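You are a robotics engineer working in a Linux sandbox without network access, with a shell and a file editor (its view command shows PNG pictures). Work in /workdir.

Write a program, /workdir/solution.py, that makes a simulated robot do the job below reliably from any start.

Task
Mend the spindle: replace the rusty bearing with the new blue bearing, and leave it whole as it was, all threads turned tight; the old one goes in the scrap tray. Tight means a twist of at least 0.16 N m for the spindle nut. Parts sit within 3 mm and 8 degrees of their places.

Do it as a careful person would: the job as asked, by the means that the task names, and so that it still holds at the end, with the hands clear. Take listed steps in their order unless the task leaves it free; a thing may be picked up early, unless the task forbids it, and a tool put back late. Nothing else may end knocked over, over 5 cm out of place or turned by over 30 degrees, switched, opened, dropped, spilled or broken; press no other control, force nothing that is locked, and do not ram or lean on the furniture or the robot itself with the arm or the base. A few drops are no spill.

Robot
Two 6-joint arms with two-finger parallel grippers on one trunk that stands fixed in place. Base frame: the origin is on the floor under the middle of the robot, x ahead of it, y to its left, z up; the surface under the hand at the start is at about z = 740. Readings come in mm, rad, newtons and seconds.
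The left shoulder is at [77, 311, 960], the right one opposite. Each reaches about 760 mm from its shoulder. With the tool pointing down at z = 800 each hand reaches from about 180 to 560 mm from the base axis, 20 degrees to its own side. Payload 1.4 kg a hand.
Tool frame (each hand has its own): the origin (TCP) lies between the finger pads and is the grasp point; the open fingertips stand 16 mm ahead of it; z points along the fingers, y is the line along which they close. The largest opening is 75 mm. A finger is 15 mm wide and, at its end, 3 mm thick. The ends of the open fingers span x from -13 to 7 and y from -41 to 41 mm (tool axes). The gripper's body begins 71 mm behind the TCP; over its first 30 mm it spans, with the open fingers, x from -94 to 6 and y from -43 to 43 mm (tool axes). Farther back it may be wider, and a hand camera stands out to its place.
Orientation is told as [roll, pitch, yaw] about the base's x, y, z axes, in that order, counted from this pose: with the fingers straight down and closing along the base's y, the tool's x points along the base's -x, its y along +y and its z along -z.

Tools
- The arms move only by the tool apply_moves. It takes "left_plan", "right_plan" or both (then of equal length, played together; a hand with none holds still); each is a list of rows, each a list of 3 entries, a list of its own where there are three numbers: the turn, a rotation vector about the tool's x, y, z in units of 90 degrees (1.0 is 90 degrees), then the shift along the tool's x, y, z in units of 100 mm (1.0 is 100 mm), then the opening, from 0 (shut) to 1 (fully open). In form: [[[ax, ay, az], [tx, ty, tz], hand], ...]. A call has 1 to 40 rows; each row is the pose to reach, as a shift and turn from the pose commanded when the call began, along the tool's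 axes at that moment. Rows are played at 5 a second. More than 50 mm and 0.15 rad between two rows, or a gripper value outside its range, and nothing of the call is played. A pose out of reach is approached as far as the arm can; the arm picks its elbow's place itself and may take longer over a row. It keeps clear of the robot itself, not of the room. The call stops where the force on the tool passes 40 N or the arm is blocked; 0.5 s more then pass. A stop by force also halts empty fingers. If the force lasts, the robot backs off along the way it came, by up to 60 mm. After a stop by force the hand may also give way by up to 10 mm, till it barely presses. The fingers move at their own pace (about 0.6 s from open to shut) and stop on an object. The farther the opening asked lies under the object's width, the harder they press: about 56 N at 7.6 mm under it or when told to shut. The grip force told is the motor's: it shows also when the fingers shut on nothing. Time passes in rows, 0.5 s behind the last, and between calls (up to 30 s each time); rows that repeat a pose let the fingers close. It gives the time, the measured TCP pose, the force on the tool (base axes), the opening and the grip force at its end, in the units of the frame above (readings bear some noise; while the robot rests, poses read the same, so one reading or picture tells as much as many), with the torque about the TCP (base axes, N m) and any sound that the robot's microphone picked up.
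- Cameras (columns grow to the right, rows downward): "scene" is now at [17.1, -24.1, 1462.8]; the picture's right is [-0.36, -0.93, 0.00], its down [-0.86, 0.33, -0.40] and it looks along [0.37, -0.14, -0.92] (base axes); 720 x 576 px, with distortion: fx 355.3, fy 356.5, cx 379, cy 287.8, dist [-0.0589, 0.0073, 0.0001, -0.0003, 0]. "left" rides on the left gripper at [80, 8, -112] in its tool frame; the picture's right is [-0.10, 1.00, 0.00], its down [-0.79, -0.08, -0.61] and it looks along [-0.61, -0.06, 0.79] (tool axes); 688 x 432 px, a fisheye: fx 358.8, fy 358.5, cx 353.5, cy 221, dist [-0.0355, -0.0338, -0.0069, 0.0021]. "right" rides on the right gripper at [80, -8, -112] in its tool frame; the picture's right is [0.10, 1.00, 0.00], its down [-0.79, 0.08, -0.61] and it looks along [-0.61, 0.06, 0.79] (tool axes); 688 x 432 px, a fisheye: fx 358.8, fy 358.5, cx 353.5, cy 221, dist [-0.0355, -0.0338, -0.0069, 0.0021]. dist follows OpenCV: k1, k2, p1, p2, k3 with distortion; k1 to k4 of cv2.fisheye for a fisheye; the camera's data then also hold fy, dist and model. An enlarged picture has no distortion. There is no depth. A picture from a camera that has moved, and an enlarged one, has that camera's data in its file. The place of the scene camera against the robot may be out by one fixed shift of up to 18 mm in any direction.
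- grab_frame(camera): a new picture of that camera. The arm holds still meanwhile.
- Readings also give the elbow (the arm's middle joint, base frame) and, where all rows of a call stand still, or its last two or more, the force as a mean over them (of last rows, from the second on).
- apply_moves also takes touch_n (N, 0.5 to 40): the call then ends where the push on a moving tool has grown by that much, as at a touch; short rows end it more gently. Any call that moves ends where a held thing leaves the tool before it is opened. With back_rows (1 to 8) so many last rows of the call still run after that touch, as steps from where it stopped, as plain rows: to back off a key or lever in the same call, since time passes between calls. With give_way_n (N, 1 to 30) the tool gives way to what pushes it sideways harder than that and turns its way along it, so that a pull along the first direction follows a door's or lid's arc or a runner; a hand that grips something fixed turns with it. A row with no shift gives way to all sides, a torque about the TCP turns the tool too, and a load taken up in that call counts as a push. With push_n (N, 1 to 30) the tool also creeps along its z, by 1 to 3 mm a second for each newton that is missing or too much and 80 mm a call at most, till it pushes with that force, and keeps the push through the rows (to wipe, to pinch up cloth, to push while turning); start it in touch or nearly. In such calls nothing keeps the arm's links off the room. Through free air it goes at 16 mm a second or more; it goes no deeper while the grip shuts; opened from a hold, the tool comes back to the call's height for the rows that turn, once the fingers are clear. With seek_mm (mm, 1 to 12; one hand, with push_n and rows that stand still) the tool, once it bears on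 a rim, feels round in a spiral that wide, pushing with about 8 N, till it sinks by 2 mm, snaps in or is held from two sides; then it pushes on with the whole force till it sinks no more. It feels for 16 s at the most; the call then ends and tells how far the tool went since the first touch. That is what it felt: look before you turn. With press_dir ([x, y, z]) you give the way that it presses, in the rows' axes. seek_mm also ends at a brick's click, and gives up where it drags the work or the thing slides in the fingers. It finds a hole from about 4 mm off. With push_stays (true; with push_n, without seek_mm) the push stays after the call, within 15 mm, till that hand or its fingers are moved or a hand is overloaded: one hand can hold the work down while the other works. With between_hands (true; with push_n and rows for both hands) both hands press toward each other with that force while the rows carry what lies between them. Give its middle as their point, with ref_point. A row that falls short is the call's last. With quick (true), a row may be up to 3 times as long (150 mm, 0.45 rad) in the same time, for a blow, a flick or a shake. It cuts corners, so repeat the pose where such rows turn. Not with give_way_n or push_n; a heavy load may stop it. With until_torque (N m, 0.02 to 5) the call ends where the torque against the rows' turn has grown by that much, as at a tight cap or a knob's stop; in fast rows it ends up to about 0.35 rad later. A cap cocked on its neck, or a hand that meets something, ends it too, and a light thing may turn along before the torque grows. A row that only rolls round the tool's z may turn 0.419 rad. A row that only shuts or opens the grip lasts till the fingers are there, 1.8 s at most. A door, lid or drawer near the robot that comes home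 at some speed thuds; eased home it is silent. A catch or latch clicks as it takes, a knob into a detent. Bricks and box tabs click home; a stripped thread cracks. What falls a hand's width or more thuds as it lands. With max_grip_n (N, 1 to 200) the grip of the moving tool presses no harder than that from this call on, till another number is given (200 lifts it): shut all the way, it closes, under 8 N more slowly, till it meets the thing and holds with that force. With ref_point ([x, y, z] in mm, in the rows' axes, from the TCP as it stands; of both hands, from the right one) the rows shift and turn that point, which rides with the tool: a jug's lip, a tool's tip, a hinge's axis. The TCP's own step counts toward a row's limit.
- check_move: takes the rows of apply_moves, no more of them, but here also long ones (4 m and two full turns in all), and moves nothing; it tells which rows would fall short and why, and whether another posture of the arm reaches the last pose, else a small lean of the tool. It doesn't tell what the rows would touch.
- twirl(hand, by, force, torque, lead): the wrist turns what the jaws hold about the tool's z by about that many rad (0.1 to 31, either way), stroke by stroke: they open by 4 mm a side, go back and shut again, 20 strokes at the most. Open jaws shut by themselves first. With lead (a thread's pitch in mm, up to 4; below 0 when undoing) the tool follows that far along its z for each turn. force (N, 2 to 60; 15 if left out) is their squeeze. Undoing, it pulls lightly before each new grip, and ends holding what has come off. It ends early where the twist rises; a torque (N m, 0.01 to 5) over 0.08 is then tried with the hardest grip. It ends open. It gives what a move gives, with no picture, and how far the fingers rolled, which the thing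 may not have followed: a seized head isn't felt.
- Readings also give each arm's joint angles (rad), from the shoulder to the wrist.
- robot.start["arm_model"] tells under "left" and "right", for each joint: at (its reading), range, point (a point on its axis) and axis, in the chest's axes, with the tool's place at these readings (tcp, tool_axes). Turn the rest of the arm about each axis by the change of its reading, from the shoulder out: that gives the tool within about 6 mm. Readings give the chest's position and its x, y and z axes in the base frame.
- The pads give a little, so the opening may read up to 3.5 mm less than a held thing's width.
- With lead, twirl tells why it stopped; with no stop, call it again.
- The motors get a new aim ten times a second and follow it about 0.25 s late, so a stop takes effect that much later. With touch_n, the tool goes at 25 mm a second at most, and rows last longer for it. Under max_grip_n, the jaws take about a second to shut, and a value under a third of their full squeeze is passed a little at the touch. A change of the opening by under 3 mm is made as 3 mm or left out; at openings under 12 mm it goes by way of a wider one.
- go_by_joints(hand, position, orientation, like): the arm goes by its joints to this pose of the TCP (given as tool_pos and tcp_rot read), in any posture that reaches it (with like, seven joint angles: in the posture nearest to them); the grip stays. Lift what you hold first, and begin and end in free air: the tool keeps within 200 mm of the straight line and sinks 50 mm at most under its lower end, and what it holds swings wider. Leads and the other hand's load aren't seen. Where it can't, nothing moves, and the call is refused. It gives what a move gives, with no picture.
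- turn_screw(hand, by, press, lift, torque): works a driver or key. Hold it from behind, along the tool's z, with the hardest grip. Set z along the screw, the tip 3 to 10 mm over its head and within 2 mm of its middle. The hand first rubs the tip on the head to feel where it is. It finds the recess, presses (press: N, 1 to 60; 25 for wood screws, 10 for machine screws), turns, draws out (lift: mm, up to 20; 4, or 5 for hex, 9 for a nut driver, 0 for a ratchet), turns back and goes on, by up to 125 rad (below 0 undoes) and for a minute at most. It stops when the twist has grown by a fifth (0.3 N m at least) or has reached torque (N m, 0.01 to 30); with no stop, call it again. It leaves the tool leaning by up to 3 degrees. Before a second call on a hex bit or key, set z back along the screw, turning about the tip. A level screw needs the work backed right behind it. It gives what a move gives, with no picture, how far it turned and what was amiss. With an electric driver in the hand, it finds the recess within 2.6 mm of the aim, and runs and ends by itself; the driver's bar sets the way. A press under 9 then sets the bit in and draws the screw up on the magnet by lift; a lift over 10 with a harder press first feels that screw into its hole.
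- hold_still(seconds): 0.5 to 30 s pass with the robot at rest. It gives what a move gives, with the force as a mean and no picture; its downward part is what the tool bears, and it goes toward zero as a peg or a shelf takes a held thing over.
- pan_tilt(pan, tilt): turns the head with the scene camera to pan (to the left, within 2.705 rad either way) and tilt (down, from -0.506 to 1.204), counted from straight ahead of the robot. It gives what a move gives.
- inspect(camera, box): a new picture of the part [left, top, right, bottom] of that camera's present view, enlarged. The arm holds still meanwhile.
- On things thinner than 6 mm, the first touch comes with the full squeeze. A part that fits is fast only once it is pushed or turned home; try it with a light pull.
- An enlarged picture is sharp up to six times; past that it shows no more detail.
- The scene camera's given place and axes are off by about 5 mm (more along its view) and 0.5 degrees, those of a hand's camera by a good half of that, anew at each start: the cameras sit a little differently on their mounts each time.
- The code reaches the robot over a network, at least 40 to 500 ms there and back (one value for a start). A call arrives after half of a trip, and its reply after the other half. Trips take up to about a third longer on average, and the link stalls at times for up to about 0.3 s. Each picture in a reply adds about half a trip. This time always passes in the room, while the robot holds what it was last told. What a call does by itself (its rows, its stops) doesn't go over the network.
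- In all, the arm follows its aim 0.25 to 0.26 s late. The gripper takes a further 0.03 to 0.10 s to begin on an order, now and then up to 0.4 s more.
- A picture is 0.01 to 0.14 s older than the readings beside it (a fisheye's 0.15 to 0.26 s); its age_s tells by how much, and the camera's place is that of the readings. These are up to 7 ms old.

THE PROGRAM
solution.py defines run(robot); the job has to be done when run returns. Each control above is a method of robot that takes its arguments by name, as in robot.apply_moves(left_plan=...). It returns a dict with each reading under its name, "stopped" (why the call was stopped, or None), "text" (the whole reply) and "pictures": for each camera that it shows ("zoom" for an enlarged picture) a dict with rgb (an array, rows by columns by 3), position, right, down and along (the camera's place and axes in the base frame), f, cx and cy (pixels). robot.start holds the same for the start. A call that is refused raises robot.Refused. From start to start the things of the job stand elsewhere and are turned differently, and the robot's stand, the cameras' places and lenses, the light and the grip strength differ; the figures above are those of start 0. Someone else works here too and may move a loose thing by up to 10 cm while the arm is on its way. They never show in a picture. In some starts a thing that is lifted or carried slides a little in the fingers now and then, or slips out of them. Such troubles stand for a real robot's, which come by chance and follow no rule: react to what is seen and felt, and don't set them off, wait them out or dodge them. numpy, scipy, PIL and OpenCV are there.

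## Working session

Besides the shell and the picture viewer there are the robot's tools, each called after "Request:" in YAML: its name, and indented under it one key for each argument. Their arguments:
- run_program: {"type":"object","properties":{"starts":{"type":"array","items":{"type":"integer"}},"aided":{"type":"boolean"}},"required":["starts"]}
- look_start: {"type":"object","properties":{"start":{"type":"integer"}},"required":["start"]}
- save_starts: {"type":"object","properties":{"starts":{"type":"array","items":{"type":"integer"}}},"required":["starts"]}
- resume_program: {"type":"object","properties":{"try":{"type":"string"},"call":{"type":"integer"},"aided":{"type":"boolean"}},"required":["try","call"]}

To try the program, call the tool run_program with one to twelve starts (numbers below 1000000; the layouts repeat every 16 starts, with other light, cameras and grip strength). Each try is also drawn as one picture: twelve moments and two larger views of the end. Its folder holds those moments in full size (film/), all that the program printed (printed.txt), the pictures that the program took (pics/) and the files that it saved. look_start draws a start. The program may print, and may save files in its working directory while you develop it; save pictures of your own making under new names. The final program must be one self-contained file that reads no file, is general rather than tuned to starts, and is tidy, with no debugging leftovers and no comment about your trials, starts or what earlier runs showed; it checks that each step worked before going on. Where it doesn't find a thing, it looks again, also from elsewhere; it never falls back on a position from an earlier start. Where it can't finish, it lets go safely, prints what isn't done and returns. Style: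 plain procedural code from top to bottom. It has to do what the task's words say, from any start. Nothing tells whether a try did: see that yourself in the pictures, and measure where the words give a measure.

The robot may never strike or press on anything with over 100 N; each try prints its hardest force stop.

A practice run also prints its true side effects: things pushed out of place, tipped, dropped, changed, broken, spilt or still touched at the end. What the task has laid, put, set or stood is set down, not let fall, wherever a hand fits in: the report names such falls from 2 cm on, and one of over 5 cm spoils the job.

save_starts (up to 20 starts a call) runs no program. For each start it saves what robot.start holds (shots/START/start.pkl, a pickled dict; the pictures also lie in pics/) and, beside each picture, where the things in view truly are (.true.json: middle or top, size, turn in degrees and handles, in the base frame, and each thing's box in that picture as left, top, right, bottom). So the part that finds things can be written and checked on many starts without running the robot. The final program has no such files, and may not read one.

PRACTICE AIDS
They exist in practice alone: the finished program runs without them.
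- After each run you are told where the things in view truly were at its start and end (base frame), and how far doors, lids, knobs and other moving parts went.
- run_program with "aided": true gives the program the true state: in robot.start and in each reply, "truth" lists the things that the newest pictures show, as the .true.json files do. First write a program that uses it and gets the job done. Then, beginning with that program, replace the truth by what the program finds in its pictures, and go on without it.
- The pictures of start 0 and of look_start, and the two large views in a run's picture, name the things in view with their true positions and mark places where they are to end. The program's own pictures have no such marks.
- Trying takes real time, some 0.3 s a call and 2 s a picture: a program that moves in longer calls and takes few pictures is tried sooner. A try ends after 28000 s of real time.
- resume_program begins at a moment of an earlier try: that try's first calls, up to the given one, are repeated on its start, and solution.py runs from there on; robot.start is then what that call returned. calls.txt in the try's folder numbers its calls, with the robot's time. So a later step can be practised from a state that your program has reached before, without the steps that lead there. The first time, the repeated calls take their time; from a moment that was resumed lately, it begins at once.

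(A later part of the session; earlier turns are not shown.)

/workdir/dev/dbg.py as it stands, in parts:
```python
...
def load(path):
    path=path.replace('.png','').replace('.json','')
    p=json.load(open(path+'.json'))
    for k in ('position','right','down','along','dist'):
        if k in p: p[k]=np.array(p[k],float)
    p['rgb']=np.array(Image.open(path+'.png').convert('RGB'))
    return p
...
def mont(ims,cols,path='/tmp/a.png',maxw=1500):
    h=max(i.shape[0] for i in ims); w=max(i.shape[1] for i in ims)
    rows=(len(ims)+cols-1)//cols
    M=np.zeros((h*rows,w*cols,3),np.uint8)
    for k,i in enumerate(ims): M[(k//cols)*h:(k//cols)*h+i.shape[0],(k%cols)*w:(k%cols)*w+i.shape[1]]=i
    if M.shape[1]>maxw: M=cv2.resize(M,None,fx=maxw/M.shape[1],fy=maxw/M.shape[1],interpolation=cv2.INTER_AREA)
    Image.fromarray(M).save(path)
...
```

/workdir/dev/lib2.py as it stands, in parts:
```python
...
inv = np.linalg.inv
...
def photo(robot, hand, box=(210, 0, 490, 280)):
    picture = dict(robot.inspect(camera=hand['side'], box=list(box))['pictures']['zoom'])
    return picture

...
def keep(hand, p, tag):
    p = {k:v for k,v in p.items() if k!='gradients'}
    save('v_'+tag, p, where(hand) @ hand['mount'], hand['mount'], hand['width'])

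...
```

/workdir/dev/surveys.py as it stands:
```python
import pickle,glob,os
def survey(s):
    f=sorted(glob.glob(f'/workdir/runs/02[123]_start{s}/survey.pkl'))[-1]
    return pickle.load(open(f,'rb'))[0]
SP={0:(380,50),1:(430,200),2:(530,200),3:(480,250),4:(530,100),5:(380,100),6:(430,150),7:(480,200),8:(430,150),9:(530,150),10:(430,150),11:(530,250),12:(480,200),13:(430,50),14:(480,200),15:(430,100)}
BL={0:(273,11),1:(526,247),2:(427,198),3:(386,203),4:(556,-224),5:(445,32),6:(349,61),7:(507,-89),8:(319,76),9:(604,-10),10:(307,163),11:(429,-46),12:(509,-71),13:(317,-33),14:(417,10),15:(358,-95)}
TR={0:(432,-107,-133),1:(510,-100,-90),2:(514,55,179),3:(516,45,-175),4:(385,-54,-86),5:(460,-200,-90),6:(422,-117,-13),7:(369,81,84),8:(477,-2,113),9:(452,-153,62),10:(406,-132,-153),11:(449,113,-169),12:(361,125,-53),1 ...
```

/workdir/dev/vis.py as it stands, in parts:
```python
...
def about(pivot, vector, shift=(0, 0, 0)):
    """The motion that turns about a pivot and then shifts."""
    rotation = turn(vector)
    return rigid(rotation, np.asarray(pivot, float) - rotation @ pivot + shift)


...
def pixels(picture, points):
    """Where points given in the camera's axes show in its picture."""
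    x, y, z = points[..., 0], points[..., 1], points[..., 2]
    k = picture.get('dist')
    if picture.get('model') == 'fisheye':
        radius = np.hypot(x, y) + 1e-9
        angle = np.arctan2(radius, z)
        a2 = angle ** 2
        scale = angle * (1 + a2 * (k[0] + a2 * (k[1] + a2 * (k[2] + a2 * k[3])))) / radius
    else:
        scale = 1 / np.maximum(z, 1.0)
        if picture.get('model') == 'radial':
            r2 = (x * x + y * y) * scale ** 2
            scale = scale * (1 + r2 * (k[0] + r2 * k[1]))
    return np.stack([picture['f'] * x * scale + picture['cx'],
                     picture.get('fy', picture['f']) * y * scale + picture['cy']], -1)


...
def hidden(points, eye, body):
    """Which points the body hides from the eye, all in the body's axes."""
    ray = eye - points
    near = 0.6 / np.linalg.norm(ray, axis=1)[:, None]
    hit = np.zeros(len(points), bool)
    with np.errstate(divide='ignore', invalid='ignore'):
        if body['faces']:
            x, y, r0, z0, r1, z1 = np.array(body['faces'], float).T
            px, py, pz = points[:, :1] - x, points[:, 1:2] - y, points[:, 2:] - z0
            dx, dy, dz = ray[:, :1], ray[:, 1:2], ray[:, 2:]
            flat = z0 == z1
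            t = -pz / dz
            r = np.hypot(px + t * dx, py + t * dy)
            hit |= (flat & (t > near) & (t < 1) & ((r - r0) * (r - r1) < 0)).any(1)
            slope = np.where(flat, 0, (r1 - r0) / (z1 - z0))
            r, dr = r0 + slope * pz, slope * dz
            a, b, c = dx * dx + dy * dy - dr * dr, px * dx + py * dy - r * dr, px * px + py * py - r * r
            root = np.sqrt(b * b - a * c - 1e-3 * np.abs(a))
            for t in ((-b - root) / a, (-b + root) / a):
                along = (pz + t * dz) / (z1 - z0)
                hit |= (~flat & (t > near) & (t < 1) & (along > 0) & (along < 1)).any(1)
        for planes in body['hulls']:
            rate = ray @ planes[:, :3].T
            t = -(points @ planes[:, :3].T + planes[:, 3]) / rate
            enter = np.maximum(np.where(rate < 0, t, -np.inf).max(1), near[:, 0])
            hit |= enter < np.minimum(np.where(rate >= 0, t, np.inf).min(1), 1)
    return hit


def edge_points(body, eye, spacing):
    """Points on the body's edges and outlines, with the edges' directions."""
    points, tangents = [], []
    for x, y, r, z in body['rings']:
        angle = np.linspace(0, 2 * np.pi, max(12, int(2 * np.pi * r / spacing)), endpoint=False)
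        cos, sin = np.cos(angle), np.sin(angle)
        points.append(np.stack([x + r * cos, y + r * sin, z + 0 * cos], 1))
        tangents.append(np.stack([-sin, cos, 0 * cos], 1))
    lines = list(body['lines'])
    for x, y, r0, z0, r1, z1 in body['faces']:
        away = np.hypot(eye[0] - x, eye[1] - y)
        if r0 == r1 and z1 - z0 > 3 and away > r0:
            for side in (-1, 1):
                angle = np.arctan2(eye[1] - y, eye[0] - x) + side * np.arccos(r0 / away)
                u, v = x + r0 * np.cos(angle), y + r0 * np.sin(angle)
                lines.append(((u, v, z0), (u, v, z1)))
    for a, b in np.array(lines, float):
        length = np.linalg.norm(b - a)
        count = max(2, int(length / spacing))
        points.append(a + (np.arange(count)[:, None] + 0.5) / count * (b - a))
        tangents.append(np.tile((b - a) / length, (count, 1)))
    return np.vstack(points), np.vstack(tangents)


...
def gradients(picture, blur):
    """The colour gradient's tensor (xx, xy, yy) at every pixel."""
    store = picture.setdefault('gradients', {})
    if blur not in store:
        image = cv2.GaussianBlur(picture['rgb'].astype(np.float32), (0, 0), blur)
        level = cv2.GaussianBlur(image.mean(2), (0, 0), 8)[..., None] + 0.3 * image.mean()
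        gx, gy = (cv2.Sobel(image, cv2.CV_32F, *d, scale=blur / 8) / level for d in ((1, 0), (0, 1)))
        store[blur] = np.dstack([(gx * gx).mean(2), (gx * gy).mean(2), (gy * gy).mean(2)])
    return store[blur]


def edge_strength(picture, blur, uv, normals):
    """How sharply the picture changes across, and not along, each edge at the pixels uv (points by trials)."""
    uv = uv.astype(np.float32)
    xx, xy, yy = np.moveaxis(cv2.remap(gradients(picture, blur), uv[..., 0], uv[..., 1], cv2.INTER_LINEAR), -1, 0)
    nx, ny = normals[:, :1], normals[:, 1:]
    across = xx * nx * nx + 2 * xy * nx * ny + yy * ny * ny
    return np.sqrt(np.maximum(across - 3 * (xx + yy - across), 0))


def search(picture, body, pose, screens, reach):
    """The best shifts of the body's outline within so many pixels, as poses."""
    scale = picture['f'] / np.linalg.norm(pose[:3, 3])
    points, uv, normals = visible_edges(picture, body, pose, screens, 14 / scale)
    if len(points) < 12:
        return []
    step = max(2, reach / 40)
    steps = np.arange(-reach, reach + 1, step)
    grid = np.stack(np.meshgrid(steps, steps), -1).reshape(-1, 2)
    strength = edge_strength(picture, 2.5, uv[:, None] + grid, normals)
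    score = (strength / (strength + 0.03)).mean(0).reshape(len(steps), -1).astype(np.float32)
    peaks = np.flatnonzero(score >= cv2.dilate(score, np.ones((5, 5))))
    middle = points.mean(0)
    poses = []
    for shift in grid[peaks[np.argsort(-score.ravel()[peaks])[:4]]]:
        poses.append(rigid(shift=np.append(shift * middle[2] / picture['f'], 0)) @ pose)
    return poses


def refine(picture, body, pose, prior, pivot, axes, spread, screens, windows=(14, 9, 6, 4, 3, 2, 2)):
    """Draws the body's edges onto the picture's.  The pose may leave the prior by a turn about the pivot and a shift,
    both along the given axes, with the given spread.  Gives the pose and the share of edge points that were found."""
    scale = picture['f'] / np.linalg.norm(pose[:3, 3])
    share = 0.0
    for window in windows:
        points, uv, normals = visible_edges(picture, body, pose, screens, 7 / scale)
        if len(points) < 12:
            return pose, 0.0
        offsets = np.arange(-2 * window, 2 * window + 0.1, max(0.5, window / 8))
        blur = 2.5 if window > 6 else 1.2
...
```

View /tmp/a.png

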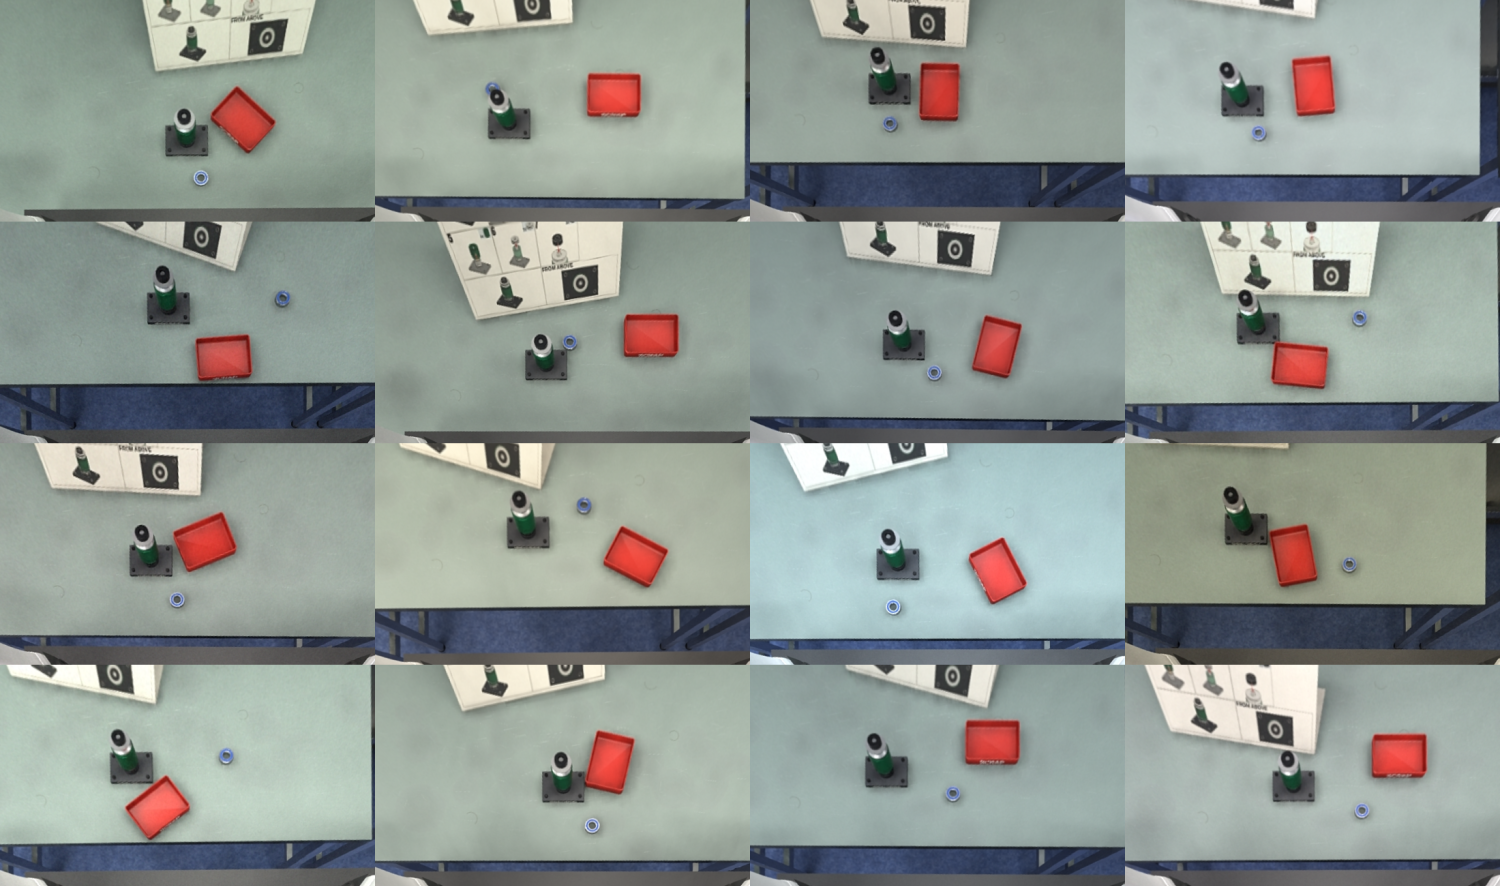

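```bash
mkdir -p /workdir/dev/src; cd /workdir/dev/src; cat > a_vision.py <<'E'
"""Mends the spindle: takes it apart, lays the rusty bearing in the scrap tray and builds it up with the new one.

The head camera maps the bench.  The hand cameras fit models of the parts to the edges in their pictures; the fixed
spindle serves as the landmark by which the arms' soft joints are corrected.
Lengths are in mm.  Poses are 4 x 4 matrices; a thing's pose has its origin in the middle of its foot, with z up.
"""
import cv2
import numpy as np
from numpy.linalg import inv, norm
from scipy.spatial import ConvexHull
from scipy.spatial.transform import Rotation


class Mishap(Exception):
    """A step went wrong in a way that another try may mend."""


class Unfinished(Exception):
    """The job can't go on."""


# ---------------------------------------------------------------- poses

UP = np.array([0.0, 0.0, 1.0])
DOWN = np.diag([-1.0, 1.0, -1.0])


def rigid(rotation=np.eye(3), shift=(0, 0, 0)):
    pose = np.eye(4)
    pose[:3, :3], pose[:3, 3] = rotation, shift
    return pose


def apply(pose, points):
    return np.asarray(points, float) @ pose[:3, :3].T + pose[:3, 3]


def turn(vector):
    return Rotation.from_rotvec(vector).as_matrix()


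def about(pivot, vector, shift=(0, 0, 0)):
    """The motion that turns about a pivot and then shifts."""
    rotation = turn(vector)
    return rigid(rotation, pivot - rotation @ pivot + shift)


def spun(pose, pivot, degrees, rise=0.0):
    return about(pivot, UP * np.radians(degrees), UP * rise) @ pose


def raised(pose, height):
    return rigid(shift=UP * height) @ pose


def facing(point, yaw, lean, tool_point=(0, 0, 0)):
    """The tool pose, fingers down and leaning forward, that brings a point of the tool to a point in the room."""
    rotation = Rotation.from_euler('xyz', [0, -lean, yaw], degrees=True).as_matrix() @ DOWN
    return rigid(rotation, point - rotation @ tool_point)


def heading(pose):
    return np.degrees(np.arctan2(-pose[0, 1], pose[1, 1]))


def tilt(pose):
    return np.degrees(np.arccos(np.clip(pose[2, 2], -1, 1)))


def wrapped(degrees, period=360):
    return (degrees + period / 2) % period - period / 2


def apart(a, b):
    return norm(a[:2] - b[:2])


def difference(goal, pose):
    return np.append(Rotation.from_matrix(goal[:3, :3] @ pose[:3, :3].T).as_rotvec(), goal[:3, 3] - pose[:3, 3])


def line(start, goal, pace):
    gap = difference(goal, start)
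    count = int(np.ceil(max(1, norm(gap[3:]) / pace, norm(gap[:3]) / 0.135)))
    return [about(start[:3, 3], gap[:3] * k / count, gap[3:] * k / count) @ start for k in range(1, count + 1)]


def arc(start, pivot, degrees, rise=0.0):
    count = int(np.ceil(max(1, abs(degrees) / 6.5)))
    return [spun(start, pivot, degrees * k / count, rise * k / count) for k in range(1, count + 1)]


# ---------------------------------------------------------------- models of the things

def shape(faces=(), rings=(), lines=(), hulls=()):
    """Turned faces (x, y, r0, z0, r1, z1), ring edges (x, y, r, z), straight edges, and the planes of convex blocks."""
    return {'faces': list(faces), 'rings': list(rings), 'lines': list(lines), 'hulls': list(hulls)}


def joined(*shapes):
    return {key: [item for one in shapes for item in one[key]] for key in shapes[0]}


def lathe(profile, rings, z=0.0, x=0.0, y=0.0):
    faces = [(x, y, a[0], a[1] + z, b[0], b[1] + z) for a, b in zip(profile, profile[1:])]
    return shape(faces, [(x, y, r, height + z) for r, height in rings])


def loop(points):
    return [(points[k - 1], points[k]) for k in range(len(points))]


def two_flats(radius, half_width, z):
    angle = np.linspace(-1, 1, 5) * np.arcsin(half_width / radius)
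    angle = np.append(angle, angle + np.pi)
    return np.column_stack([radius * np.cos(angle), radius * np.sin(angle), z + 0 * angle])


def box(xs, ys, zs):
    return np.array([(x, y, z) for x in xs for y in ys for z in zs], float)


def cylinder(radius, height):
    return np.array([(radius * np.cos(a), radius * np.sin(a), z) for a in np.arange(16) * np.pi / 8 for z in (0, height)])


def stand_shape():
    """The plate with its bolts and the bare shaft."""
    corners = np.array([(-1, -1), (1, -1), (1, 1), (-1, 1)]) * (41.45, 59.8)
    lines = [((*a, 2), (*a, 10)) for a in corners]
    for a, b in loop(corners):
        inset = 2.5 * (b - a) / norm(b - a)
        lines += [((*(a + inset), z), (*(b - inset), z)) for z in (0.4, 11.2)]
    plate = shape(lines=lines, hulls=[ConvexHull(box((-41.4, 41.4), (-59.75, 59.75), (0.45, 11.15))).equations])
    bolts = [lathe([(5.05, 12), (5.05, 15.6), (0, 15.6)], [(5.05, 12), (4.85, 15.6)], 0, x, y)
             for x in (-30, 30) for y in (-48, 48)]
    steps = [(22.95, 12), (22.95, 23.5), (18.93, 23.5), (18.93, 32.4), (13, 32.4), (13, 41.7), (9.9, 41.7),
             (9.9, 88.35), (8.9, 89.4), (0, 89.4)]
    column = lathe(steps, [steps[k] for k in (0, 1, 2, 3, 5, 7, 8)])
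    low, top = two_flats(8.35, 6.3, 89.4), two_flats(8.35, 6.3, 110.9)
    key = shape(lines=loop(top) + [(low[k], top[k]) for k in (0, 4, 5, 9)],
                hulls=[ConvexHull(np.vstack([low, top]) * (0.99, 0.99, 0.9995)).equations])
    thread = lathe([(5.9, 110.9), (5.9, 122.5), (4.95, SHAFT_TOP), (0, SHAFT_TOP)], [(4.95, SHAFT_TOP)])
    return joined(plate, *bolts, column, key, thread)


def bearing_shape(z=0.0):
    return lathe([(11, 12), (11, 0), (21, 0), (21, 11.2), (20.6, 12), (11, 12)],
                 [(21, 0.8), (21, 11.2), (17.7, 12), (12.85, 12), (11, 12), (11, 0), (17.7, 0), (12.85, 0)], z)


def spacer_shape(z=0.0):
    return lathe([(11, 24), (11, 0), (14, 0), (14, 23.6), (13.6, 24), (11, 24)],
                 [(14, 0.4), (14, 23.6), (11, 24), (11, 0)], z)


def housing_shape(z=0.0):
    return lathe([(21.3, 50), (21.3, 0.35), (26.95, 0.35), (26.95, 54.1), (26.2, 55.1), (17.6, 55.1), (17.6, 50), (21.3, 50)],
                 [(26.85, 0.35), (26.95, 54.1), (26.2, 55.1), (17.6, 55.1), (21.3, 0.35)], z)


def pulley_shape(z=0.0):
    wheel = lathe([(0, 0), (13, 0), (13, 6.9), (25, 6.9), (25, 8.9), (19, 12), (19, 18), (25, 21), (25, 23), (0, 23)],
                  [(13, 0), (25, 6.9), (25, 8.9), (25, 21), (25, 23)], z)
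    return joined(wheel, shape(lines=loop(two_flats(8.9, 6.8, z)) + loop(two_flats(8.9, 6.8, z + 23))))


def nut_shape(z=0.0):
    return lathe([(6.3, 13), (6.3, 0.2), (15.9, 0.2), (15.9, 12.8), (15, 13), (6.3, 13)],
                 [(15.9, 0.2), (15.9, 12.8), (6.3, 13), (6.3, 0.2)], z)


def finger_edges(width):
    ends = [((-10.2, -0.2, 8), (-43.4, 1.8, -29)), ((5, 0.3, 16), (-2, 0.3, 16)), ((6, 0.3, 16), (6, 2, 16)),
            ((7, 3.2, 12), (7, 7.6, -12.4)), ((7, 7.6, -12.4), (7.3, 21.9, -47))]
    return shape(lines=[(np.array(edge) + (0, width / 2, 0)) * (1, side, 1) for edge in ends for side in (-1, 1)])


def gripper_blocks(width):
    """The corners of convex blocks that enclose the fingers, the gripper's body and its camera."""
    tip, knee, root = box((-6, 7), (0, 3.5), [16.5]), box((-30, 8), (0, 8.5), [-12]), box((-80, 9), (1, 32), [-72])
    fingers = [(np.vstack(ends) + (0, width / 2, 0)) * (1, side, 1) for ends in ((tip, knee), (knee, root)) for side in (-1, 1)]
    return fingers + [box((-94, 9), (-70, 70), (-68, -100)), box((9, 110), (-30, 30), (-92, -135))]


def gripper_points(width):
    """Points spread through the gripper's blocks, for checks of clearance."""
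    points = []
    for corners in gripper_blocks(width):
        cube = corners[np.lexsort(corners.T)].reshape(2, 2, 2, 3)
        for axis in range(3):
            ends = np.take(cube, 0, axis), np.take(cube, 1, axis)
            cube = np.linspace(*ends, int(norm(ends[1] - ends[0], axis=-1).max() / 11) + 2, axis=axis)
        points.append(cube.reshape(-1, 3))
    return np.vstack(points)


SHAFT_TOP = 124.3
PITCH = 1.75
STAND = stand_shape()
STAND_BLOCKS = [box((-42, 42), (-60, 60), (0, 11.2)), cylinder(23, 33), cylinder(10, 111), cylinder(6, SHAFT_TOP)]
TRAY_FLOOR = 4.0
TRAY_BLOCKS = ([box((-75, 75), (-55, 55), (0, TRAY_FLOOR))]
               + [box((72 * side, 75 * side), (-55, 55), (0, 26)) for side in (-1, 1)]
               + [box((-75, 75), (52 * side, 55 * side), (0, 26)) for side in (-1, 1)])


def new_part(name, make, radius, height, seat, tips, gates):
    """A part of the spindle.  Its foot sits at the height of seat; the fingertips hold it at the height of tips over
    its foot; at the heights of gates it has to slip over a step of the shaft."""
    return {'name': name, 'make': make, 'body': make(), 'radius': radius, 'height': height, 'seat': seat, 'tips': tips,
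            'gates': gates, 'block': cylinder(radius, height), 'pose': None, 'seated': False, 'fallen': False, 'rusty': None}


def spindle_parts():
    """The parts from the bottom up."""
    return [new_part('lower bearing', bearing_shape, 21, 12, 42, 2, [89.4]),
            new_part('spacer', spacer_shape, 14, 24, 54, 3, [89.4]),
            new_part('upper bearing', bearing_shape, 21, 12, 78, 2, [89.4]),
            new_part('housing', housing_shape, 27, 55, 40, 27, [90]),
            new_part('pulley', pulley_shape, 25, 23, 90, 6.3, [SHAFT_TOP, 111]),
            new_part('nut', nut_shape, 16, 14, 114, 2, [])]


def middle(part):
    return apply(part['pose'], UP * part['height'] / 2)


# ---------------------------------------------------------------- fitting models to pictures

def camera_pose(picture):
    u, _, v = np.linalg.svd(np.array([picture['right'], picture['down'], picture['along']]).T)
    return rigid(u @ v, picture['position'])


def pixels(picture, points):
    """Where points given in the camera's axes show in its picture."""
    x, y, z = points[..., 0], points[..., 1], points[..., 2]
    k = picture.get('dist')
    if picture.get('model') == 'fisheye':
        radius = np.hypot(x, y) + 1e-9
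        angle = np.minimum(np.arctan2(radius, z), 1.35)
        scale = angle * np.polyval([k[3], k[2], k[1], k[0], 1], angle ** 2) / radius
    else:
        scale = 1 / np.maximum(z, 1.0)
        if k is not None:
            scale = scale * np.polyval([k[1], k[0], 1], (x * x + y * y) * scale ** 2)
    return np.stack([picture['f'] * x * scale + picture['cx'],
                     picture.get('fy', picture['f']) * y * scale + picture['cy']], -1)


def colours(picture, camera, points):
    """The picture's colours at a grid of points in the room; NaN where they lie outside it."""
    uv = pixels(picture, apply(inv(camera), points)).astype(np.float32)
    image = cv2.GaussianBlur(picture['rgb'].astype(np.float32), (0, 0), 0.7) + 4
    return cv2.remap(image, uv[..., 0], uv[..., 1], cv2.INTER_LINEAR, borderValue=[np.nan] * 3)


def hidden(points, eye, body):
    """Which points the body hides from the eye, all in the body's axes."""
    ray = eye - points
    near = 0.6 / norm(ray, axis=1)[:, None]
    hit = np.zeros(len(points), bool)
    with np.errstate(divide='ignore', invalid='ignore'):
        if body['faces']:
            x, y, r0, z0, r1, z1 = np.array(body['faces'], float).T
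            px, py, pz = points[:, :1] - x, points[:, 1:2] - y, points[:, 2:] - z0
            dx, dy, dz = ray[:, :1], ray[:, 1:2], ray[:, 2:]
            flat = z0 == z1
            t = -pz / dz
            r = np.hypot(px + t * dx, py + t * dy)
            hit |= (flat & (t > near) & (t < 1) & ((r - r0) * (r - r1) < 0)).any(1)
            slope = np.where(flat, 0, (r1 - r0) / (z1 - z0))
            r, dr = r0 + slope * pz, slope * dz
            a, b, c = dx * dx + dy * dy - dr * dr, px * dx + py * dy - r * dr, px * px + py * py - r * r
            root = np.sqrt(b * b - a * c - 1e-3 * np.abs(a))
            for t in ((-b - root) / a, (-b + root) / a):
                along = (pz + t * dz) / (z1 - z0)
                hit |= (~flat & (t > near) & (t < 1) & (along > 0) & (along < 1)).any(1)
        for planes in body['hulls']:
            rate = ray @ planes[:, :3].T
            t = -(points @ planes[:, :3].T + planes[:, 3]) / rate
            enter = np.maximum(np.where(rate < 0, t, -np.inf).max(1), near[:, 0])
            hit |= enter < np.minimum(np.where(rate >= 0, t, np.inf).min(1), 1)
    return hit


def in_sight(points, screens):
    """Which points no screen (a body and its pose) hides, all in the camera's axes."""
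    seen = np.ones(len(points), bool)
    for body, pose in screens:
        back = inv(pose)
        seen &= ~hidden(apply(back, points), back[:3, 3], body)
    return seen


def edge_points(body, eye, spacing):
    """Points on the body's edges and outlines, with the edges' directions."""
    points, tangents = [], []
    for x, y, r, z in body['rings']:
        angle = np.linspace(0, 2 * np.pi, max(12, int(2 * np.pi * r / spacing)), endpoint=False)
        cos, sin = np.cos(angle), np.sin(angle)
        points.append(np.stack([x + r * cos, y + r * sin, z + 0 * cos], 1))
        tangents.append(np.stack([-sin, cos, 0 * cos], 1))
    lines = list(body['lines'])
    for x, y, r0, z0, r1, z1 in body['faces']:
        away = np.hypot(eye[0] - x, eye[1] - y)
        if r0 == r1 and z1 - z0 > 3 and away > r0:
            for side in (-1, 1):
                angle = np.arctan2(eye[1] - y, eye[0] - x) + side * np.arccos(r0 / away)
                u, v = x + r0 * np.cos(angle), y + r0 * np.sin(angle)
                lines.append(((u, v, z0), (u, v, z1)))
    for a, b in np.array(lines, float):
        count = max(2, int(norm(b - a) / spacing))
        points.append(a + (np.arange(count)[:, None] + 0.5) / count * (b - a))
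        tangents.append(np.tile((b - a) / norm(b - a), (count, 1)))
    return np.vstack(points), np.vstack(tangents)


def visible_edges(picture, body, pose, screens, step):
    """The body's edge points that show, some pixels apart, in the camera's axes, with their pixels and normals."""
    spacing = step * max(norm(pose[:3, 3]), 80) / picture['f']
    points, tangents = edge_points(body, inv(pose)[:3, 3], spacing)
    points, tangents = apply(pose, points), tangents @ pose[:3, :3].T
    uv = pixels(picture, points)
    height, width = picture['rgb'].shape[:2]
    keep = (uv > 3).all(1) & (uv < (width - 4, height - 4)).all(1) & (points[:, 2] > 10)
    keep[keep] = in_sight(points[keep], [(body, pose), *screens])
    points, tangents, uv = points[keep], tangents[keep], uv[keep]
    along = pixels(picture, points + 0.1 * tangents) - uv
    along /= norm(along, axis=1)[:, None] + 1e-12
    return points, uv, along[:, ::-1] * (1, -1)


def gradients(picture, blur):
    """The colour gradient's tensor (xx, xy, yy) at every pixel."""
    store = picture.setdefault('gradients', {})
    if blur not in store:
        image = cv2.GaussianBlur(picture['rgb'].astype(np.float32), (0, 0), blur)
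        level = cv2.GaussianBlur(image.mean(2), (0, 0), 8)[..., None] + 0.3 * image.mean()
        gx, gy = (cv2.Sobel(image, cv2.CV_32F, *order, scale=blur / 8) / level for order in ((1, 0), (0, 1)))
        store[blur] = np.dstack([(gx * gx).mean(2), (gx * gy).mean(2), (gy * gy).mean(2)])
    return store[blur]


def edge_strength(picture, blur, uv, normals):
    """How sharply the picture changes across, and not along, each edge at the pixels uv (points by trials)."""
    uv = uv.astype(np.float32)
    xx, xy, yy = np.moveaxis(cv2.remap(gradients(picture, blur), uv[..., 0], uv[..., 1], cv2.INTER_LINEAR), -1, 0)
    nx, ny = normals[:, :1], normals[:, 1:]
    across = xx * nx * nx + 2 * xy * nx * ny + yy * ny * ny
    return np.sqrt(np.maximum(across - 3 * (xx + yy - across), 0))


def search(picture, body, pose, screens, reach):
    """The best shifts of the body's outline within so many pixels, as poses."""
    points, uv, normals = visible_edges(picture, body, pose, screens, 14)
    if len(points) < 12:
        return []
    steps = np.arange(-reach, reach + 1, max(2, reach / 40))
    grid = np.stack(np.meshgrid(steps, steps), -1).reshape(-1, 2)
    strength = edge_strength(picture, 2.5, uv[:, None] + grid, normals)
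    score = (strength / (strength + 0.03)).mean(0).reshape(len(steps), -1).astype(np.float32)
    peaks = np.flatnonzero(score >= cv2.dilate(score, np.ones((5, 5))))
    scale = points[:, 2].mean() / picture['f']
    return [rigid(shift=(*shift * scale, 0)) @ pose for shift in grid[peaks[np.argsort(-score.ravel()[peaks])[:3]]]]


def refine(picture, body, pose, prior, pivot, axes, spread, screens):
    """Draws the body's edges onto the picture's.  The pose may leave the prior by a turn about the pivot and a shift,
    both along the given axes, with the given spread.  Gives the pose and the share of edge points that were found."""
    for window in (14, 9, 6, 4, 3, 2, 2):
        points, uv, normals = visible_edges(picture, body, pose, screens, 7)
        if len(points) < 12:
            return pose, 0.0
        offsets = np.arange(-2 * window, 2 * window + 0.1, max(0.5, window / 8))
        trials = uv[:, None] + offsets[:, None] * normals[:, None]
        strength = edge_strength(picture, 2.5 if window > 6 else 1.2, trials, normals)
        before, here, after = strength[:, :-2], strength[:, 1:-1], strength[:, 2:]
        peak = (here > before) & (here >= after)
        between = np.where(peak, 0.5 * (after - before) / np.maximum(2 * here - before - after, 1e-9), 0)
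        found = offsets[1:-1] + (offsets[1] - offsets[0]) * between
        worth = peak * here ** 2 / (here ** 2 + 0.025 ** 2)
        motion = pose @ inv(prior)
        centre = apply(motion, pivot)
        state = np.append(Rotation.from_matrix(motion[:3, :3]).as_rotvec() @ axes, (centre - pivot) @ axes)
        moves = [np.cross(axis, points - centre) for axis in axes.T] + list(axes.T)
        slope = np.stack([((pixels(picture, points + 1e-4 * move) - uv) * normals).sum(1) * 1e4 for move in moves], 1)
        change, rows = np.zeros(6), np.arange(len(points))
        for _ in range(6):
            miss = found - (slope @ change)[:, None]
            match = worth / (1 + (miss / (0.6 * window)) ** 2) ** 2
            best = match.argmax(1)
            weight = match[rows, best] / (1.5 * window) ** 2
            change = np.linalg.solve(slope.T @ (weight[:, None] * slope) + np.diag(spread ** -2.0),
                                     slope.T @ (weight * found[rows, best]) - state / spread ** 2)
        pose = about(centre, axes @ change[:3], axes @ change[3:]) @ pose
    return pose, (worth * np.exp(-(miss / 2.0) ** 2)).max(1).sum() / max(len(points), 60)


def fit(picture, camera, body, guess, spread, screens=(), reach=0, pivot=None):
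    """The body's pose near a guess, and how well it shows (0 to 1).  The camera, the guess, the screens, the pivot and
    the spread of turn and shift are all given in one frame."""
    eye = inv(camera)
    prior, screens = eye @ guess, [(screen, eye @ pose) for screen, pose in screens]
    pivot = apply(eye, guess[:3, 3] if pivot is None else pivot)
    starts = [prior] + (search(picture, body, prior, screens, reach) if reach else [])
    pose, share = best_fit(refine(picture, body, start, prior, pivot, eye[:3, :3], np.array(spread), screens)
                           for start in starts)
    return camera @ pose, share


def best_fit(fits):
    return max(fits, key=lambda result: result[1], default=(None, 0.0))


E
cat > b_arm.py <<'E'
# ---------------------------------------------------------------- the arms

JOINTS = [0, 1, 3, 4, 5, 6]
JOINT_MARGINS = np.array([0.05, 0.05, 0.3, 0.04, 0.05, 0.05])
FRICTION = np.array([4, 11.5, 8.5, 5.5, 7.5, 6.5]) / 1000
SHAKE = np.outer([0, 2, -2, 1.7, -1.7, 1.4, -1.4, 1.1, -1.1, 0.8, -0.8, 0], FRICTION * (1, 1, -1, -1, 1, 1))
WIDEST = 75.0
GRIP_N = 40


def arm_chain(start, side):
    model = start['arm_model'][side]
    chest = rigid(np.array(start['chest axes']).T, start['chest position'])
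    axes = np.array(model['axis'])[JOINTS] @ chest[:3, :3].T
    tool = rigid(Rotation.from_matrix(np.array(model['tool_axes']).T).as_matrix(), model['tcp'])
    return {'points': apply(chest, np.array(model['point'])[JOINTS]), 'axes': axes / norm(axes, axis=1)[:, None],
            'at': np.array(model['at'])[JOINTS], 'range': np.array(model['range'])[JOINTS].T, 'tool': chest @ tool}


def forward(chain, joints):
    """The tool's pose, and how its turn and shift change with each joint."""
    pose, points, axes = np.eye(4), [], []
    rotations = turn(chain['axes'] * (joints - chain['at'])[:, None])
    for point, axis, rotation in zip(chain['points'], chain['axes'], rotations):
        points.append(pose[:3, :3] @ point + pose[:3, 3])
        axes.append(pose[:3, :3] @ axis)
        pose = pose @ rigid(rotation, point - rotation @ point)
    pose = pose @ chain['tool']
    return pose, np.hstack([axes, np.cross(axes, pose[:3, 3] - points)]).T


def inverse(chain, goal, joints):
    """The joints that give a pose, and how far (mm) they fall short of it."""
    weight = np.array([250, 250, 250, 1, 1, 1.0])
    for _ in range(25):
        pose, slope = forward(chain, joints)
        gap, slope = difference(goal, pose) * weight, slope * weight[:, None]
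        if norm(gap) < 0.01:
            break
        change = np.linalg.solve(slope.T @ slope + (4 + norm(gap) ** 2) * np.eye(6), slope.T @ gap)
        joints = np.clip(joints + change, *chain['range'])
    return joints, norm(gap)


def new_hand(robot, side):
    """A hand's state.  error: six offsets of the joints and a shift, from the readings to the true pose, with their
    covariance doubt; sag: how far the joints rest from their aim; mount: the camera's pose and held: the held part's
    pose, both in the tool's frame."""
    hand = {'side': side, 'chain': arm_chain(robot.start, side), 'opening': 1.0, 'part': None, 'held': None,
            'mount': None, 'parked': False, 'sag': np.zeros(6), 'error': np.zeros(9),
            'doubt': np.diag([0.01, 0.01, 0.01, 0.02, 0.03, 0.04, 10, 10, 10]) ** 2}
    note(hand, robot.start)
    hand['aim'] = hand['read']
    return hand


def note(hand, reply):
    side = hand['side']
    read = rigid(Rotation.from_euler('xyz', reply[side + '_tcp_rot']).as_matrix() @ DOWN, reply[side + '_tool_pos'])
    joints = inverse(hand['chain'], read, np.array(reply[side + '_joint angles'])[JOINTS])[0]
    hand.update(read=read, joints=joints, width=reply[side + '_gripper_width'], twist=reply[side + '_wrist_torque'][2])


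def true_pose(hand, joints):
    return rigid(shift=hand['error'][6:]) @ forward(hand['chain'], joints + hand['error'][:6])[0]


def where(hand):
    return true_pose(hand, hand['joints'])


def joints_for(hand, pose, joints):
    offsets, shift = hand['error'][:6], hand['error'][6:]
    joints, short = inverse(hand['chain'], rigid(shift=-shift) @ pose, joints + offsets)
    return joints - offsets, short


def reachable(hand, *poses):
    low, high = hand['chain']['range']
    joints = hand['chain']['at']
    for pose in poses:
        joints, short = joints_for(hand, pose, joints)
        if short > 0.5 or (joints < low + JOINT_MARGINS).any() or (joints > high - JOINT_MARGINS).any():
            return False
    return True


def outward(hand, point):
    """The heading from the hand's shoulder to a point."""
    x, y = point[:2] - hand['chain']['points'][0, :2]
    return np.degrees(np.arctan2(y, x))


def learn(hand, pose):
    """Corrects the hand's error by a seen pose of the tool (a Kalman step)."""
    slope = np.hstack([forward(hand['chain'], hand['joints'] + hand['error'][:6])[1], np.eye(6)[:, 3:]])
    doubt = hand['doubt'] + np.diag([0.0015] * 6 + [0.5] * 3) ** 2
    gain = doubt @ slope.T @ inv(slope @ doubt @ slope.T + np.diag([0.002] * 3 + [0.2] * 3) ** 2)
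    hand['error'] = hand['error'] + gain @ difference(pose, where(hand))
    hand['doubt'] = doubt - gain @ slope @ doubt


def send(robot, hand, aims, openings, **options):
    """Plays one call of rows.  Tells whether it was stopped, and notices a part that has left the fingers."""
    rows = []
    for aim, opening in zip(aims, openings):
        change = inv(hand['aim']) @ aim
        spin = Rotation.from_matrix(change[:3, :3]).as_rotvec() / (np.pi / 2)
        rows.append([spin.tolist(), (change[:3, 3] / 100).tolist(), float(opening)])
    reply = robot.apply_moves(**{hand['side'] + '_plan': rows}, **options)
    note(hand, reply)
    hand['aim'] = hand['read'] if reply['stopped'] else aims[-1]
    part = hand['part']
    if part and (hand['width'] < 2 * part['radius'] - 8 or 'left the tool' in (reply['stopped'] or '')):
        part.update(pose=where(hand) @ hand['held'], fallen=True)
        hand['part'] = None
        raise Mishap(f"the {part['name']} slipped out of the fingers")
    return bool(reply['stopped'])


def play(robot, hand, poses, shake=False, **options):
    """Leads the tool through true poses, each joint aimed ahead by its friction and sag.  A fading shake at the end
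    frees the joints of their friction.  Tells whether a stop that was asked for came."""
    chain, joints = hand['chain'], hand['joints']
    lead = np.clip(inverse(chain, hand['aim'], joints)[0] - joints - hand['sag'], -FRICTION, FRICTION)
    targets = []
    for pose in poses:
        before, joints = joints, joints_for(hand, pose, joints)[0]
        lead = np.clip(lead + 8 * (joints - before), -FRICTION, FRICTION)
        targets.append(joints + lead)
    if shake:
        targets[-1:] = joints + SHAKE
    aims = [hand['aim']]
    for target in targets:
        aims += line(aims[-1], forward(chain, target + hand['sag'])[0], 45)
    for first in range(1, len(aims), 40):
        if send(robot, hand, aims[first:first + 40], [hand['opening']] * 40, **options):
            if not options:
                raise Mishap(f"the {hand['side']} hand met something")
            return True
    return False


def move(robot, hand, goal, pace=12, shake=False):
    play(robot, hand, line(where(hand), goal, pace), shake)


def settle(robot, hand, goal, near=1.0, pace=8):
    """Brings the tool to a pose in free air, to within about so many mm."""
    for attempt in range(9):
        move(robot, hand, goal, pace, shake=True)
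        miss = norm(difference(goal, where(hand)) * (60, 60, 30, 1, 1, 0.6))
        gap = joints_for(hand, goal, hand['joints'])[0] - hand['joints']
        hand['sag'] = np.clip(hand['sag'] + (0.7 if miss > 3 else 0.35) * gap, -2.5 * FRICTION, 2.5 * FRICTION)
        if miss < near * (1 + 0.15 * attempt):
            return
    if miss > 5:
        raise Mishap(f"the {hand['side']} hand doesn't get to its place")


def touch_down(robot, hand, goal):
    """Lowers the tool through a pose, in steps that press with a few newtons at most, until it is borne."""
    for _ in range(8):
        before = where(hand)[2, 3]
        move(robot, hand, raised(goal, min(before, goal[2, 3]) - 6 - goal[2, 3]), 4, shake=True)
        if before - where(hand)[2, 3] < 1.5:
            return
    raise Mishap('nothing bears the part')


def jaws(robot, hand, width, grip=GRIP_N):
    """Eases the arm where it stands, then opens or shuts the fingers."""
    before, hand['opening'] = hand['opening'], min(1.0, width / WIDEST)
    aim = forward(hand['chain'], hand['joints'] + hand['sag'])[0]
    aims = line(hand['aim'], aim, 45)
    send(robot, hand, aims + [aim] * 2, [before] * len(aims) + [hand['opening']] * 2, max_grip_n=grip)


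E
cat > c_bench.py <<'E'
# ---------------------------------------------------------------- the map of the bench

CELL = 2.0
MAP_CORNER = np.array([130.0, -640.0])
MAP = MAP_CORNER + CELL * np.moveaxis(np.mgrid[:360, :640], 0, -1)
ROUGH_LEVEL = 740.0


def map_at(level):
    return np.dstack([MAP, np.full(MAP.shape[:2], level)])


def look_up(grid, points):
    index = np.clip(np.round((points[..., :2] - MAP_CORNER) / CELL).astype(int), 0, np.array(grid.shape) - 1)
    return grid[index[..., 0], index[..., 1]]


def footprint(points):
    """The cells within the convex outline of points."""
    corners = np.round((points[:, :2] - MAP_CORNER) / CELL).astype(np.int32)[:, ::-1].copy()
    return cv2.fillConvexPoly(np.zeros(MAP.shape[:2], np.uint8), cv2.convexHull(corners), 1) > 0


def disc(radius):
    size = 2 * int(radius / CELL) + 1
    return cv2.getStructuringElement(cv2.MORPH_ELLIPSE, (size, size))


def grown(mask, radius):
    return cv2.dilate(mask.astype(np.uint8), disc(radius)) > 0


def shrunk(mask, radius):
    return ~grown(~mask, radius)


def depth_in(mask):
    return CELL * cv2.distanceTransform(mask.astype(np.uint8), cv2.DIST_L2, 5)


def patches(mask, least):
    """The mask's connected patches of at least that area, the largest first."""
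    _, labels, stats, _ = cv2.connectedComponentsWithStats(mask.astype(np.uint8))
    areas = stats[1:, cv2.CC_STAT_AREA] * CELL ** 2
    return [labels == k + 1 for k in np.argsort(-areas) if areas[k] >= least]


def blocks(job, but=None):
    """The corners of convex blocks round all that is known to stand on the bench."""
    found = [apply(job['place'], block) for block in STAND_BLOCKS]
    if job['tray'] is not None:
        found += [apply(job['tray'], block) for block in TRAY_BLOCKS]
    held = [hand['part'] for hand in job['hands']]
    for part in job['parts']:
        if part['pose'] is not None and not part['fallen'] and not any(part is other for other in held + [but]):
            found.append(apply(part['pose'], part['block']))
    return found


def heights(job, margin, but=None):
    """How high it is at every cell, each thing widened by a margin.  Large unknown things count as steep hills."""
    grid = job['level'] + np.minimum(3 * depth_in(job['tall']), 300)
    for block in blocks(job, but):
        grid = np.maximum(grid, footprint(block) * block[:, 2].max())
    return cv2.dilate(grid.astype(np.float32), disc(margin))


def shortfall(grid, pose, points):
    """How far a pose would have to rise for points that ride with it to clear the map."""
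    points = apply(pose, points)
    return (look_up(grid, points) - points[:, 2]).max()


def bare_bench(image):
    """The cells that show the bench's own colour, whose brightness may drift slowly across the map."""
    image = np.log(image)
    before_robot = (np.abs(MAP - (470, 0)) < (140, 400)).all(2)
    usual = np.nanmedian(image[before_robot], axis=0)
    for limit in (0.2, 0.2, 0.18):
        bare = (np.abs(image - usual) < limit).all(2) & (np.ptp(image - usual, axis=2) < 0.11)
        weight = cv2.GaussianBlur(bare.astype(np.float32), (0, 0), 25)[..., None]
        usual = cv2.GaussianBlur(np.where(bare[..., None], image, 0), (0, 0), 25) / (weight + 1e-9)
    return bare


def find_tray(job, picture, camera):
    """Notes the tray's pose if all of it shows in the picture."""
    red, green, blue = np.moveaxis(colours(picture, camera, map_at(job['level'] + 13)), -1, 0)
    for patch in patches(grown((red > 1.7 * green) & (red > 1.7 * blue), 2), 9000):
        centre, size, angle = cv2.minAreaRect(MAP[patch].astype(np.float32))
        if 145 < max(size) < 200 and 105 < min(size) < 160:
            yaw = angle if size[0] > size[1] else angle + 90
            job['tray'] = rigid(turn(UP * np.radians(yaw)), (*centre, job['level']))
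            return True
    return False


def map_bench(job, picture):
    """Notes the tray, the bare bench and large things such as the leaflet; gives the places of small unknown things."""
    camera = camera_pose(picture)
    find_tray(job, picture, camera)
    image = colours(picture, camera, map_at(job['level']))
    bare = bare_bench(image)
    pieces = patches(shrunk(bare, 4), 20000)
    if not pieces:
        return []
    bench = footprint(MAP[pieces[0]])
    unknown = bench & ~bare & np.isfinite(image[..., 0])
    eye = camera[:3, 3]
    for block in blocks(job):
        shadow = eye + (block - eye) * (eye[2] - job['level']) / (eye[2] - block[:, 2:])
        unknown &= ~grown(footprint(shadow), 7)
    unknown = shrunk(grown(unknown, 4), 4)
    job['tall'] = unknown & grown(shrunk(unknown, 40), 90)
    job['bench'], job['bare'] = bench, bench & ~grown(shrunk(unknown, 2), 2)
    small = shrunk(unknown & ~grown(job['tall'], 6), 2)
    return [np.append(MAP[patch].mean(0), job['level'] + 8) for patch in patches(small, 40)]


def scene_picture(robot):
    return robot.grab_frame(camera='scene')['pictures']['scene']


def find_spindle(job, picture):
    """Tries the spindle's model on enlarged pictures of the green things in view, the nearest first."""
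    camera = camera_pose(picture)
    red, green, blue = np.moveaxis(colours(picture, camera, map_at(ROUGH_LEVEL + 65)), -1, 0)
    spots = [MAP[patch].mean(0) for patch in patches((green > 1.6 * red) & (green > 1.15 * blue), 500)]
    body = joined(STAND, *[part['make'](part['seat']) for part in job['parts'] if part['seated']])
    size = np.array(picture['rgb'].shape[1::-1])
    for x, y in sorted(spots, key=norm)[:4]:
        pixel = pixels(picture, apply(inv(camera), (x, y, ROUGH_LEVEL + 50)))
        corner = np.clip(pixel - size / 10, 0, size * 0.8).astype(int)
        zoom = job['robot'].inspect(camera='scene', box=[*corner.tolist(), *(corner + size // 5).tolist()])['pictures']['zoom']
        guesses = [rigid(turn(UP * yaw), (x + 5, y, ROUGH_LEVEL)) for yaw in np.radians(np.arange(-80, 100, 20))]
        pose, share = best_fit(fit(zoom, camera_pose(zoom), body, guess, [0.01, 0.01, 0.2, 20, 20, 20], reach=60)
                               for guess in guesses)
        if share > 0.45:
            job['place'], job['level'] = rigid(turn(UP * np.radians(heading(pose))), pose[:3, 3]), pose[2, 3]
            return True
    return False


E
cd /workdir/dev; cat > t_survey.py <<'E'
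import sys,time
exec(''.join(open(f'/workdir/dev/src/{n}.py').read() for n in ('a_vision','b_arm','c_bench')))
from surveys import *
from dbg import mont
np.set_printoptions(precision=1,suppress=True,linewidth=170)
class R:
    def inspect(self,camera,box):
        # pick the stored zoom that holds the box
        c=np.array([(box[0]+box[2])/2,(box[1]+box[3])/2])
        for i,b in ((4,(240,200,480,392)),(2,(60,120,420,408)),(3,(300,120,660,408))):
            if b[0]+35<c[0]<b[2]-35 and b[1]+35<c[1]<b[3]-35: return {'pictures':{'zoom':self.p[i]}}
        return {'pictures':{'zoom':self.p[1]}}
ims=[]
for s in range(16):
    r=R(); r.p=survey(s); t=time.time()
    parts=spindle_parts()
    for p in parts: p['seated']=True
    job=dict(robot=r,parts=parts,tray=None,hands=[])
    bf=best_fit
    def best_fit(f,bf=bf):
        global last; last=bf(f); return last
    ok=find_spindle(job,r.p[0]); best_fit=bf
    for p in parts: p['pose']=raised(job['place'],p['seat'])
    sp=map_bench(job,r.p[0])
    print(s,ok,round(last[1],2),job['place'][:3,3]-(*SP[s],740),round(heading(job['place']),1),'tray',job['tray'][:2,3]-TR[s][:2],round(wrapped(heading(job['tray'])-TR[s][2],180),1),[x[:2]-BL[s] for x in sp],round(time.time()-t,1))
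    im=np.nan_to_num(colours(r.p[0],camera_pose(r.p[0]),map_at(job['level']))).clip(0,255).astype(np.uint8)
    im[job['tall'],0]=0; im[~job['bench']]//=3; im[job['bench']&~job['bare']&~job['tall']]=(255,0,255)
    ims.append(im[::-1,::-1])
mont(ims,4)
E
python3 t_survey.py
```

```text
0 True 0.8 [-5.4  0.8 19.8] 0.3 tray [-0.9  1.9] -0.2 [array([-3.1,  0.6]), array([119.8, -62.2]), array([ 103.2, -180.2])] 3.3
1 True 0.76 [1.5 3.4 3.4] -0.4 tray [1. 2.] 0.0 [array([19.9, 12.5]), array([ -10.8, -260.5]), array([ -80.4, -365.6])] 2.9
2 True 0.76 [  2.5 -12.1   3.3] -0.2 tray [  7. -11.] 1.0 [array([  7.2, -10.2]), array([104.2, -83.1]), array([ 102.5, -220.9]), array([   7.8, -162.4])] 2.6
3 True 0.75 [17.2  1.2  4. ] -0.0 tray [20.7  1.6] 0.2 [array([20.6,  2.8]), array([ 178.9, -221.9])] 2.9
4 True 0.8 [-2.2  2.6 18.2] 0.4 tray [0.8 1.3] 0.4 [array([2.3, 2.5])] 3.1
5 True 0.8 [-6.  -3.9  5.1] -0.0 tray [-4. -3.] 0.0 [array([-2.6, -3.5]), array([-267.2,  465.5]), array([   7., -150.]), array([ -53.5, -222.7])] 2.7
6 True 0.78 [ 3.1 -3.5  3.1] -0.6 tray [ 2.6 -3.3] -0.7 [array([-149.5,  -93.2]), array([-134.6,  488.9]), array([ 4.1, -2.1])] 2.6
7 True 0.75 [-5.7  3.7 13.2] 0.3 tray [-1.8  5.7] 0.5 [array([-5.7,  2.8]), array([-150.1,   89.3])] 2.5
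8 True 0.78 [11.4  2.1 16.8] -0.3 tray [14.2  2.1] -1.2 [array([12.6,  2.2]), array([123.2,   1.2]), array([ 115.6, -109.2])] 2.7
9 True 0.76 [-5.3 -3.  12.3] 0.5 tray [ 0.4 -3.2] 1.4 [array([ 1.1, -2.2]), array([-197.4, -220. ]), array([-230.8, -160. ]), array([-218.8, -209.2])] 3.1
10 True 0.78 [ 3.4 11.6 13.3] 0.2 tray [ 6.2 12. ] 0.1 [array([ 4.4, 11.5])] 3.0
11 True 0.75 [  6.5 -10.6   9.1] -0.3 tray [ 9.2 -9. ] 0.3 [array([  7.8, -10.9]), array([55.6, 85. ])] 2.4
12 True 0.76 [ 6.   9.2 10.9] 0.7 tray [9.6 8.7] 0.7 [array([14.1,  9.3]), array([-189.1,  164.7]), array([-189.8,  272.4])] 2.8
13 True 0.78 [ 3.5 -2.9  8.4] -0.0 tray [ 6.8 -2.8] -0.2 [array([ 5. , -3.9]), array([ 192.6, -122.6]), array([105.7,   0.2]), array([100.6, -34.2])] 3.0
14 True 0.74 [-5.  -5.1 11. ] -0.3 tray [-4. -6.] 0.0 [array([-3.4, -4.7]), array([131.8, -31.5]), array([ 74.3, -92.2]), array([  74.5, -157.2])] 2.8
15 True 0.77 [4.4 3.1 9.8] 0.2 tray [8. 3.] 0.0 [array([-154.3,   56.6]), array([-148.3,  649.4]), array([7.1, 2.5]), array([150.6, -16.7])] 3.1
```

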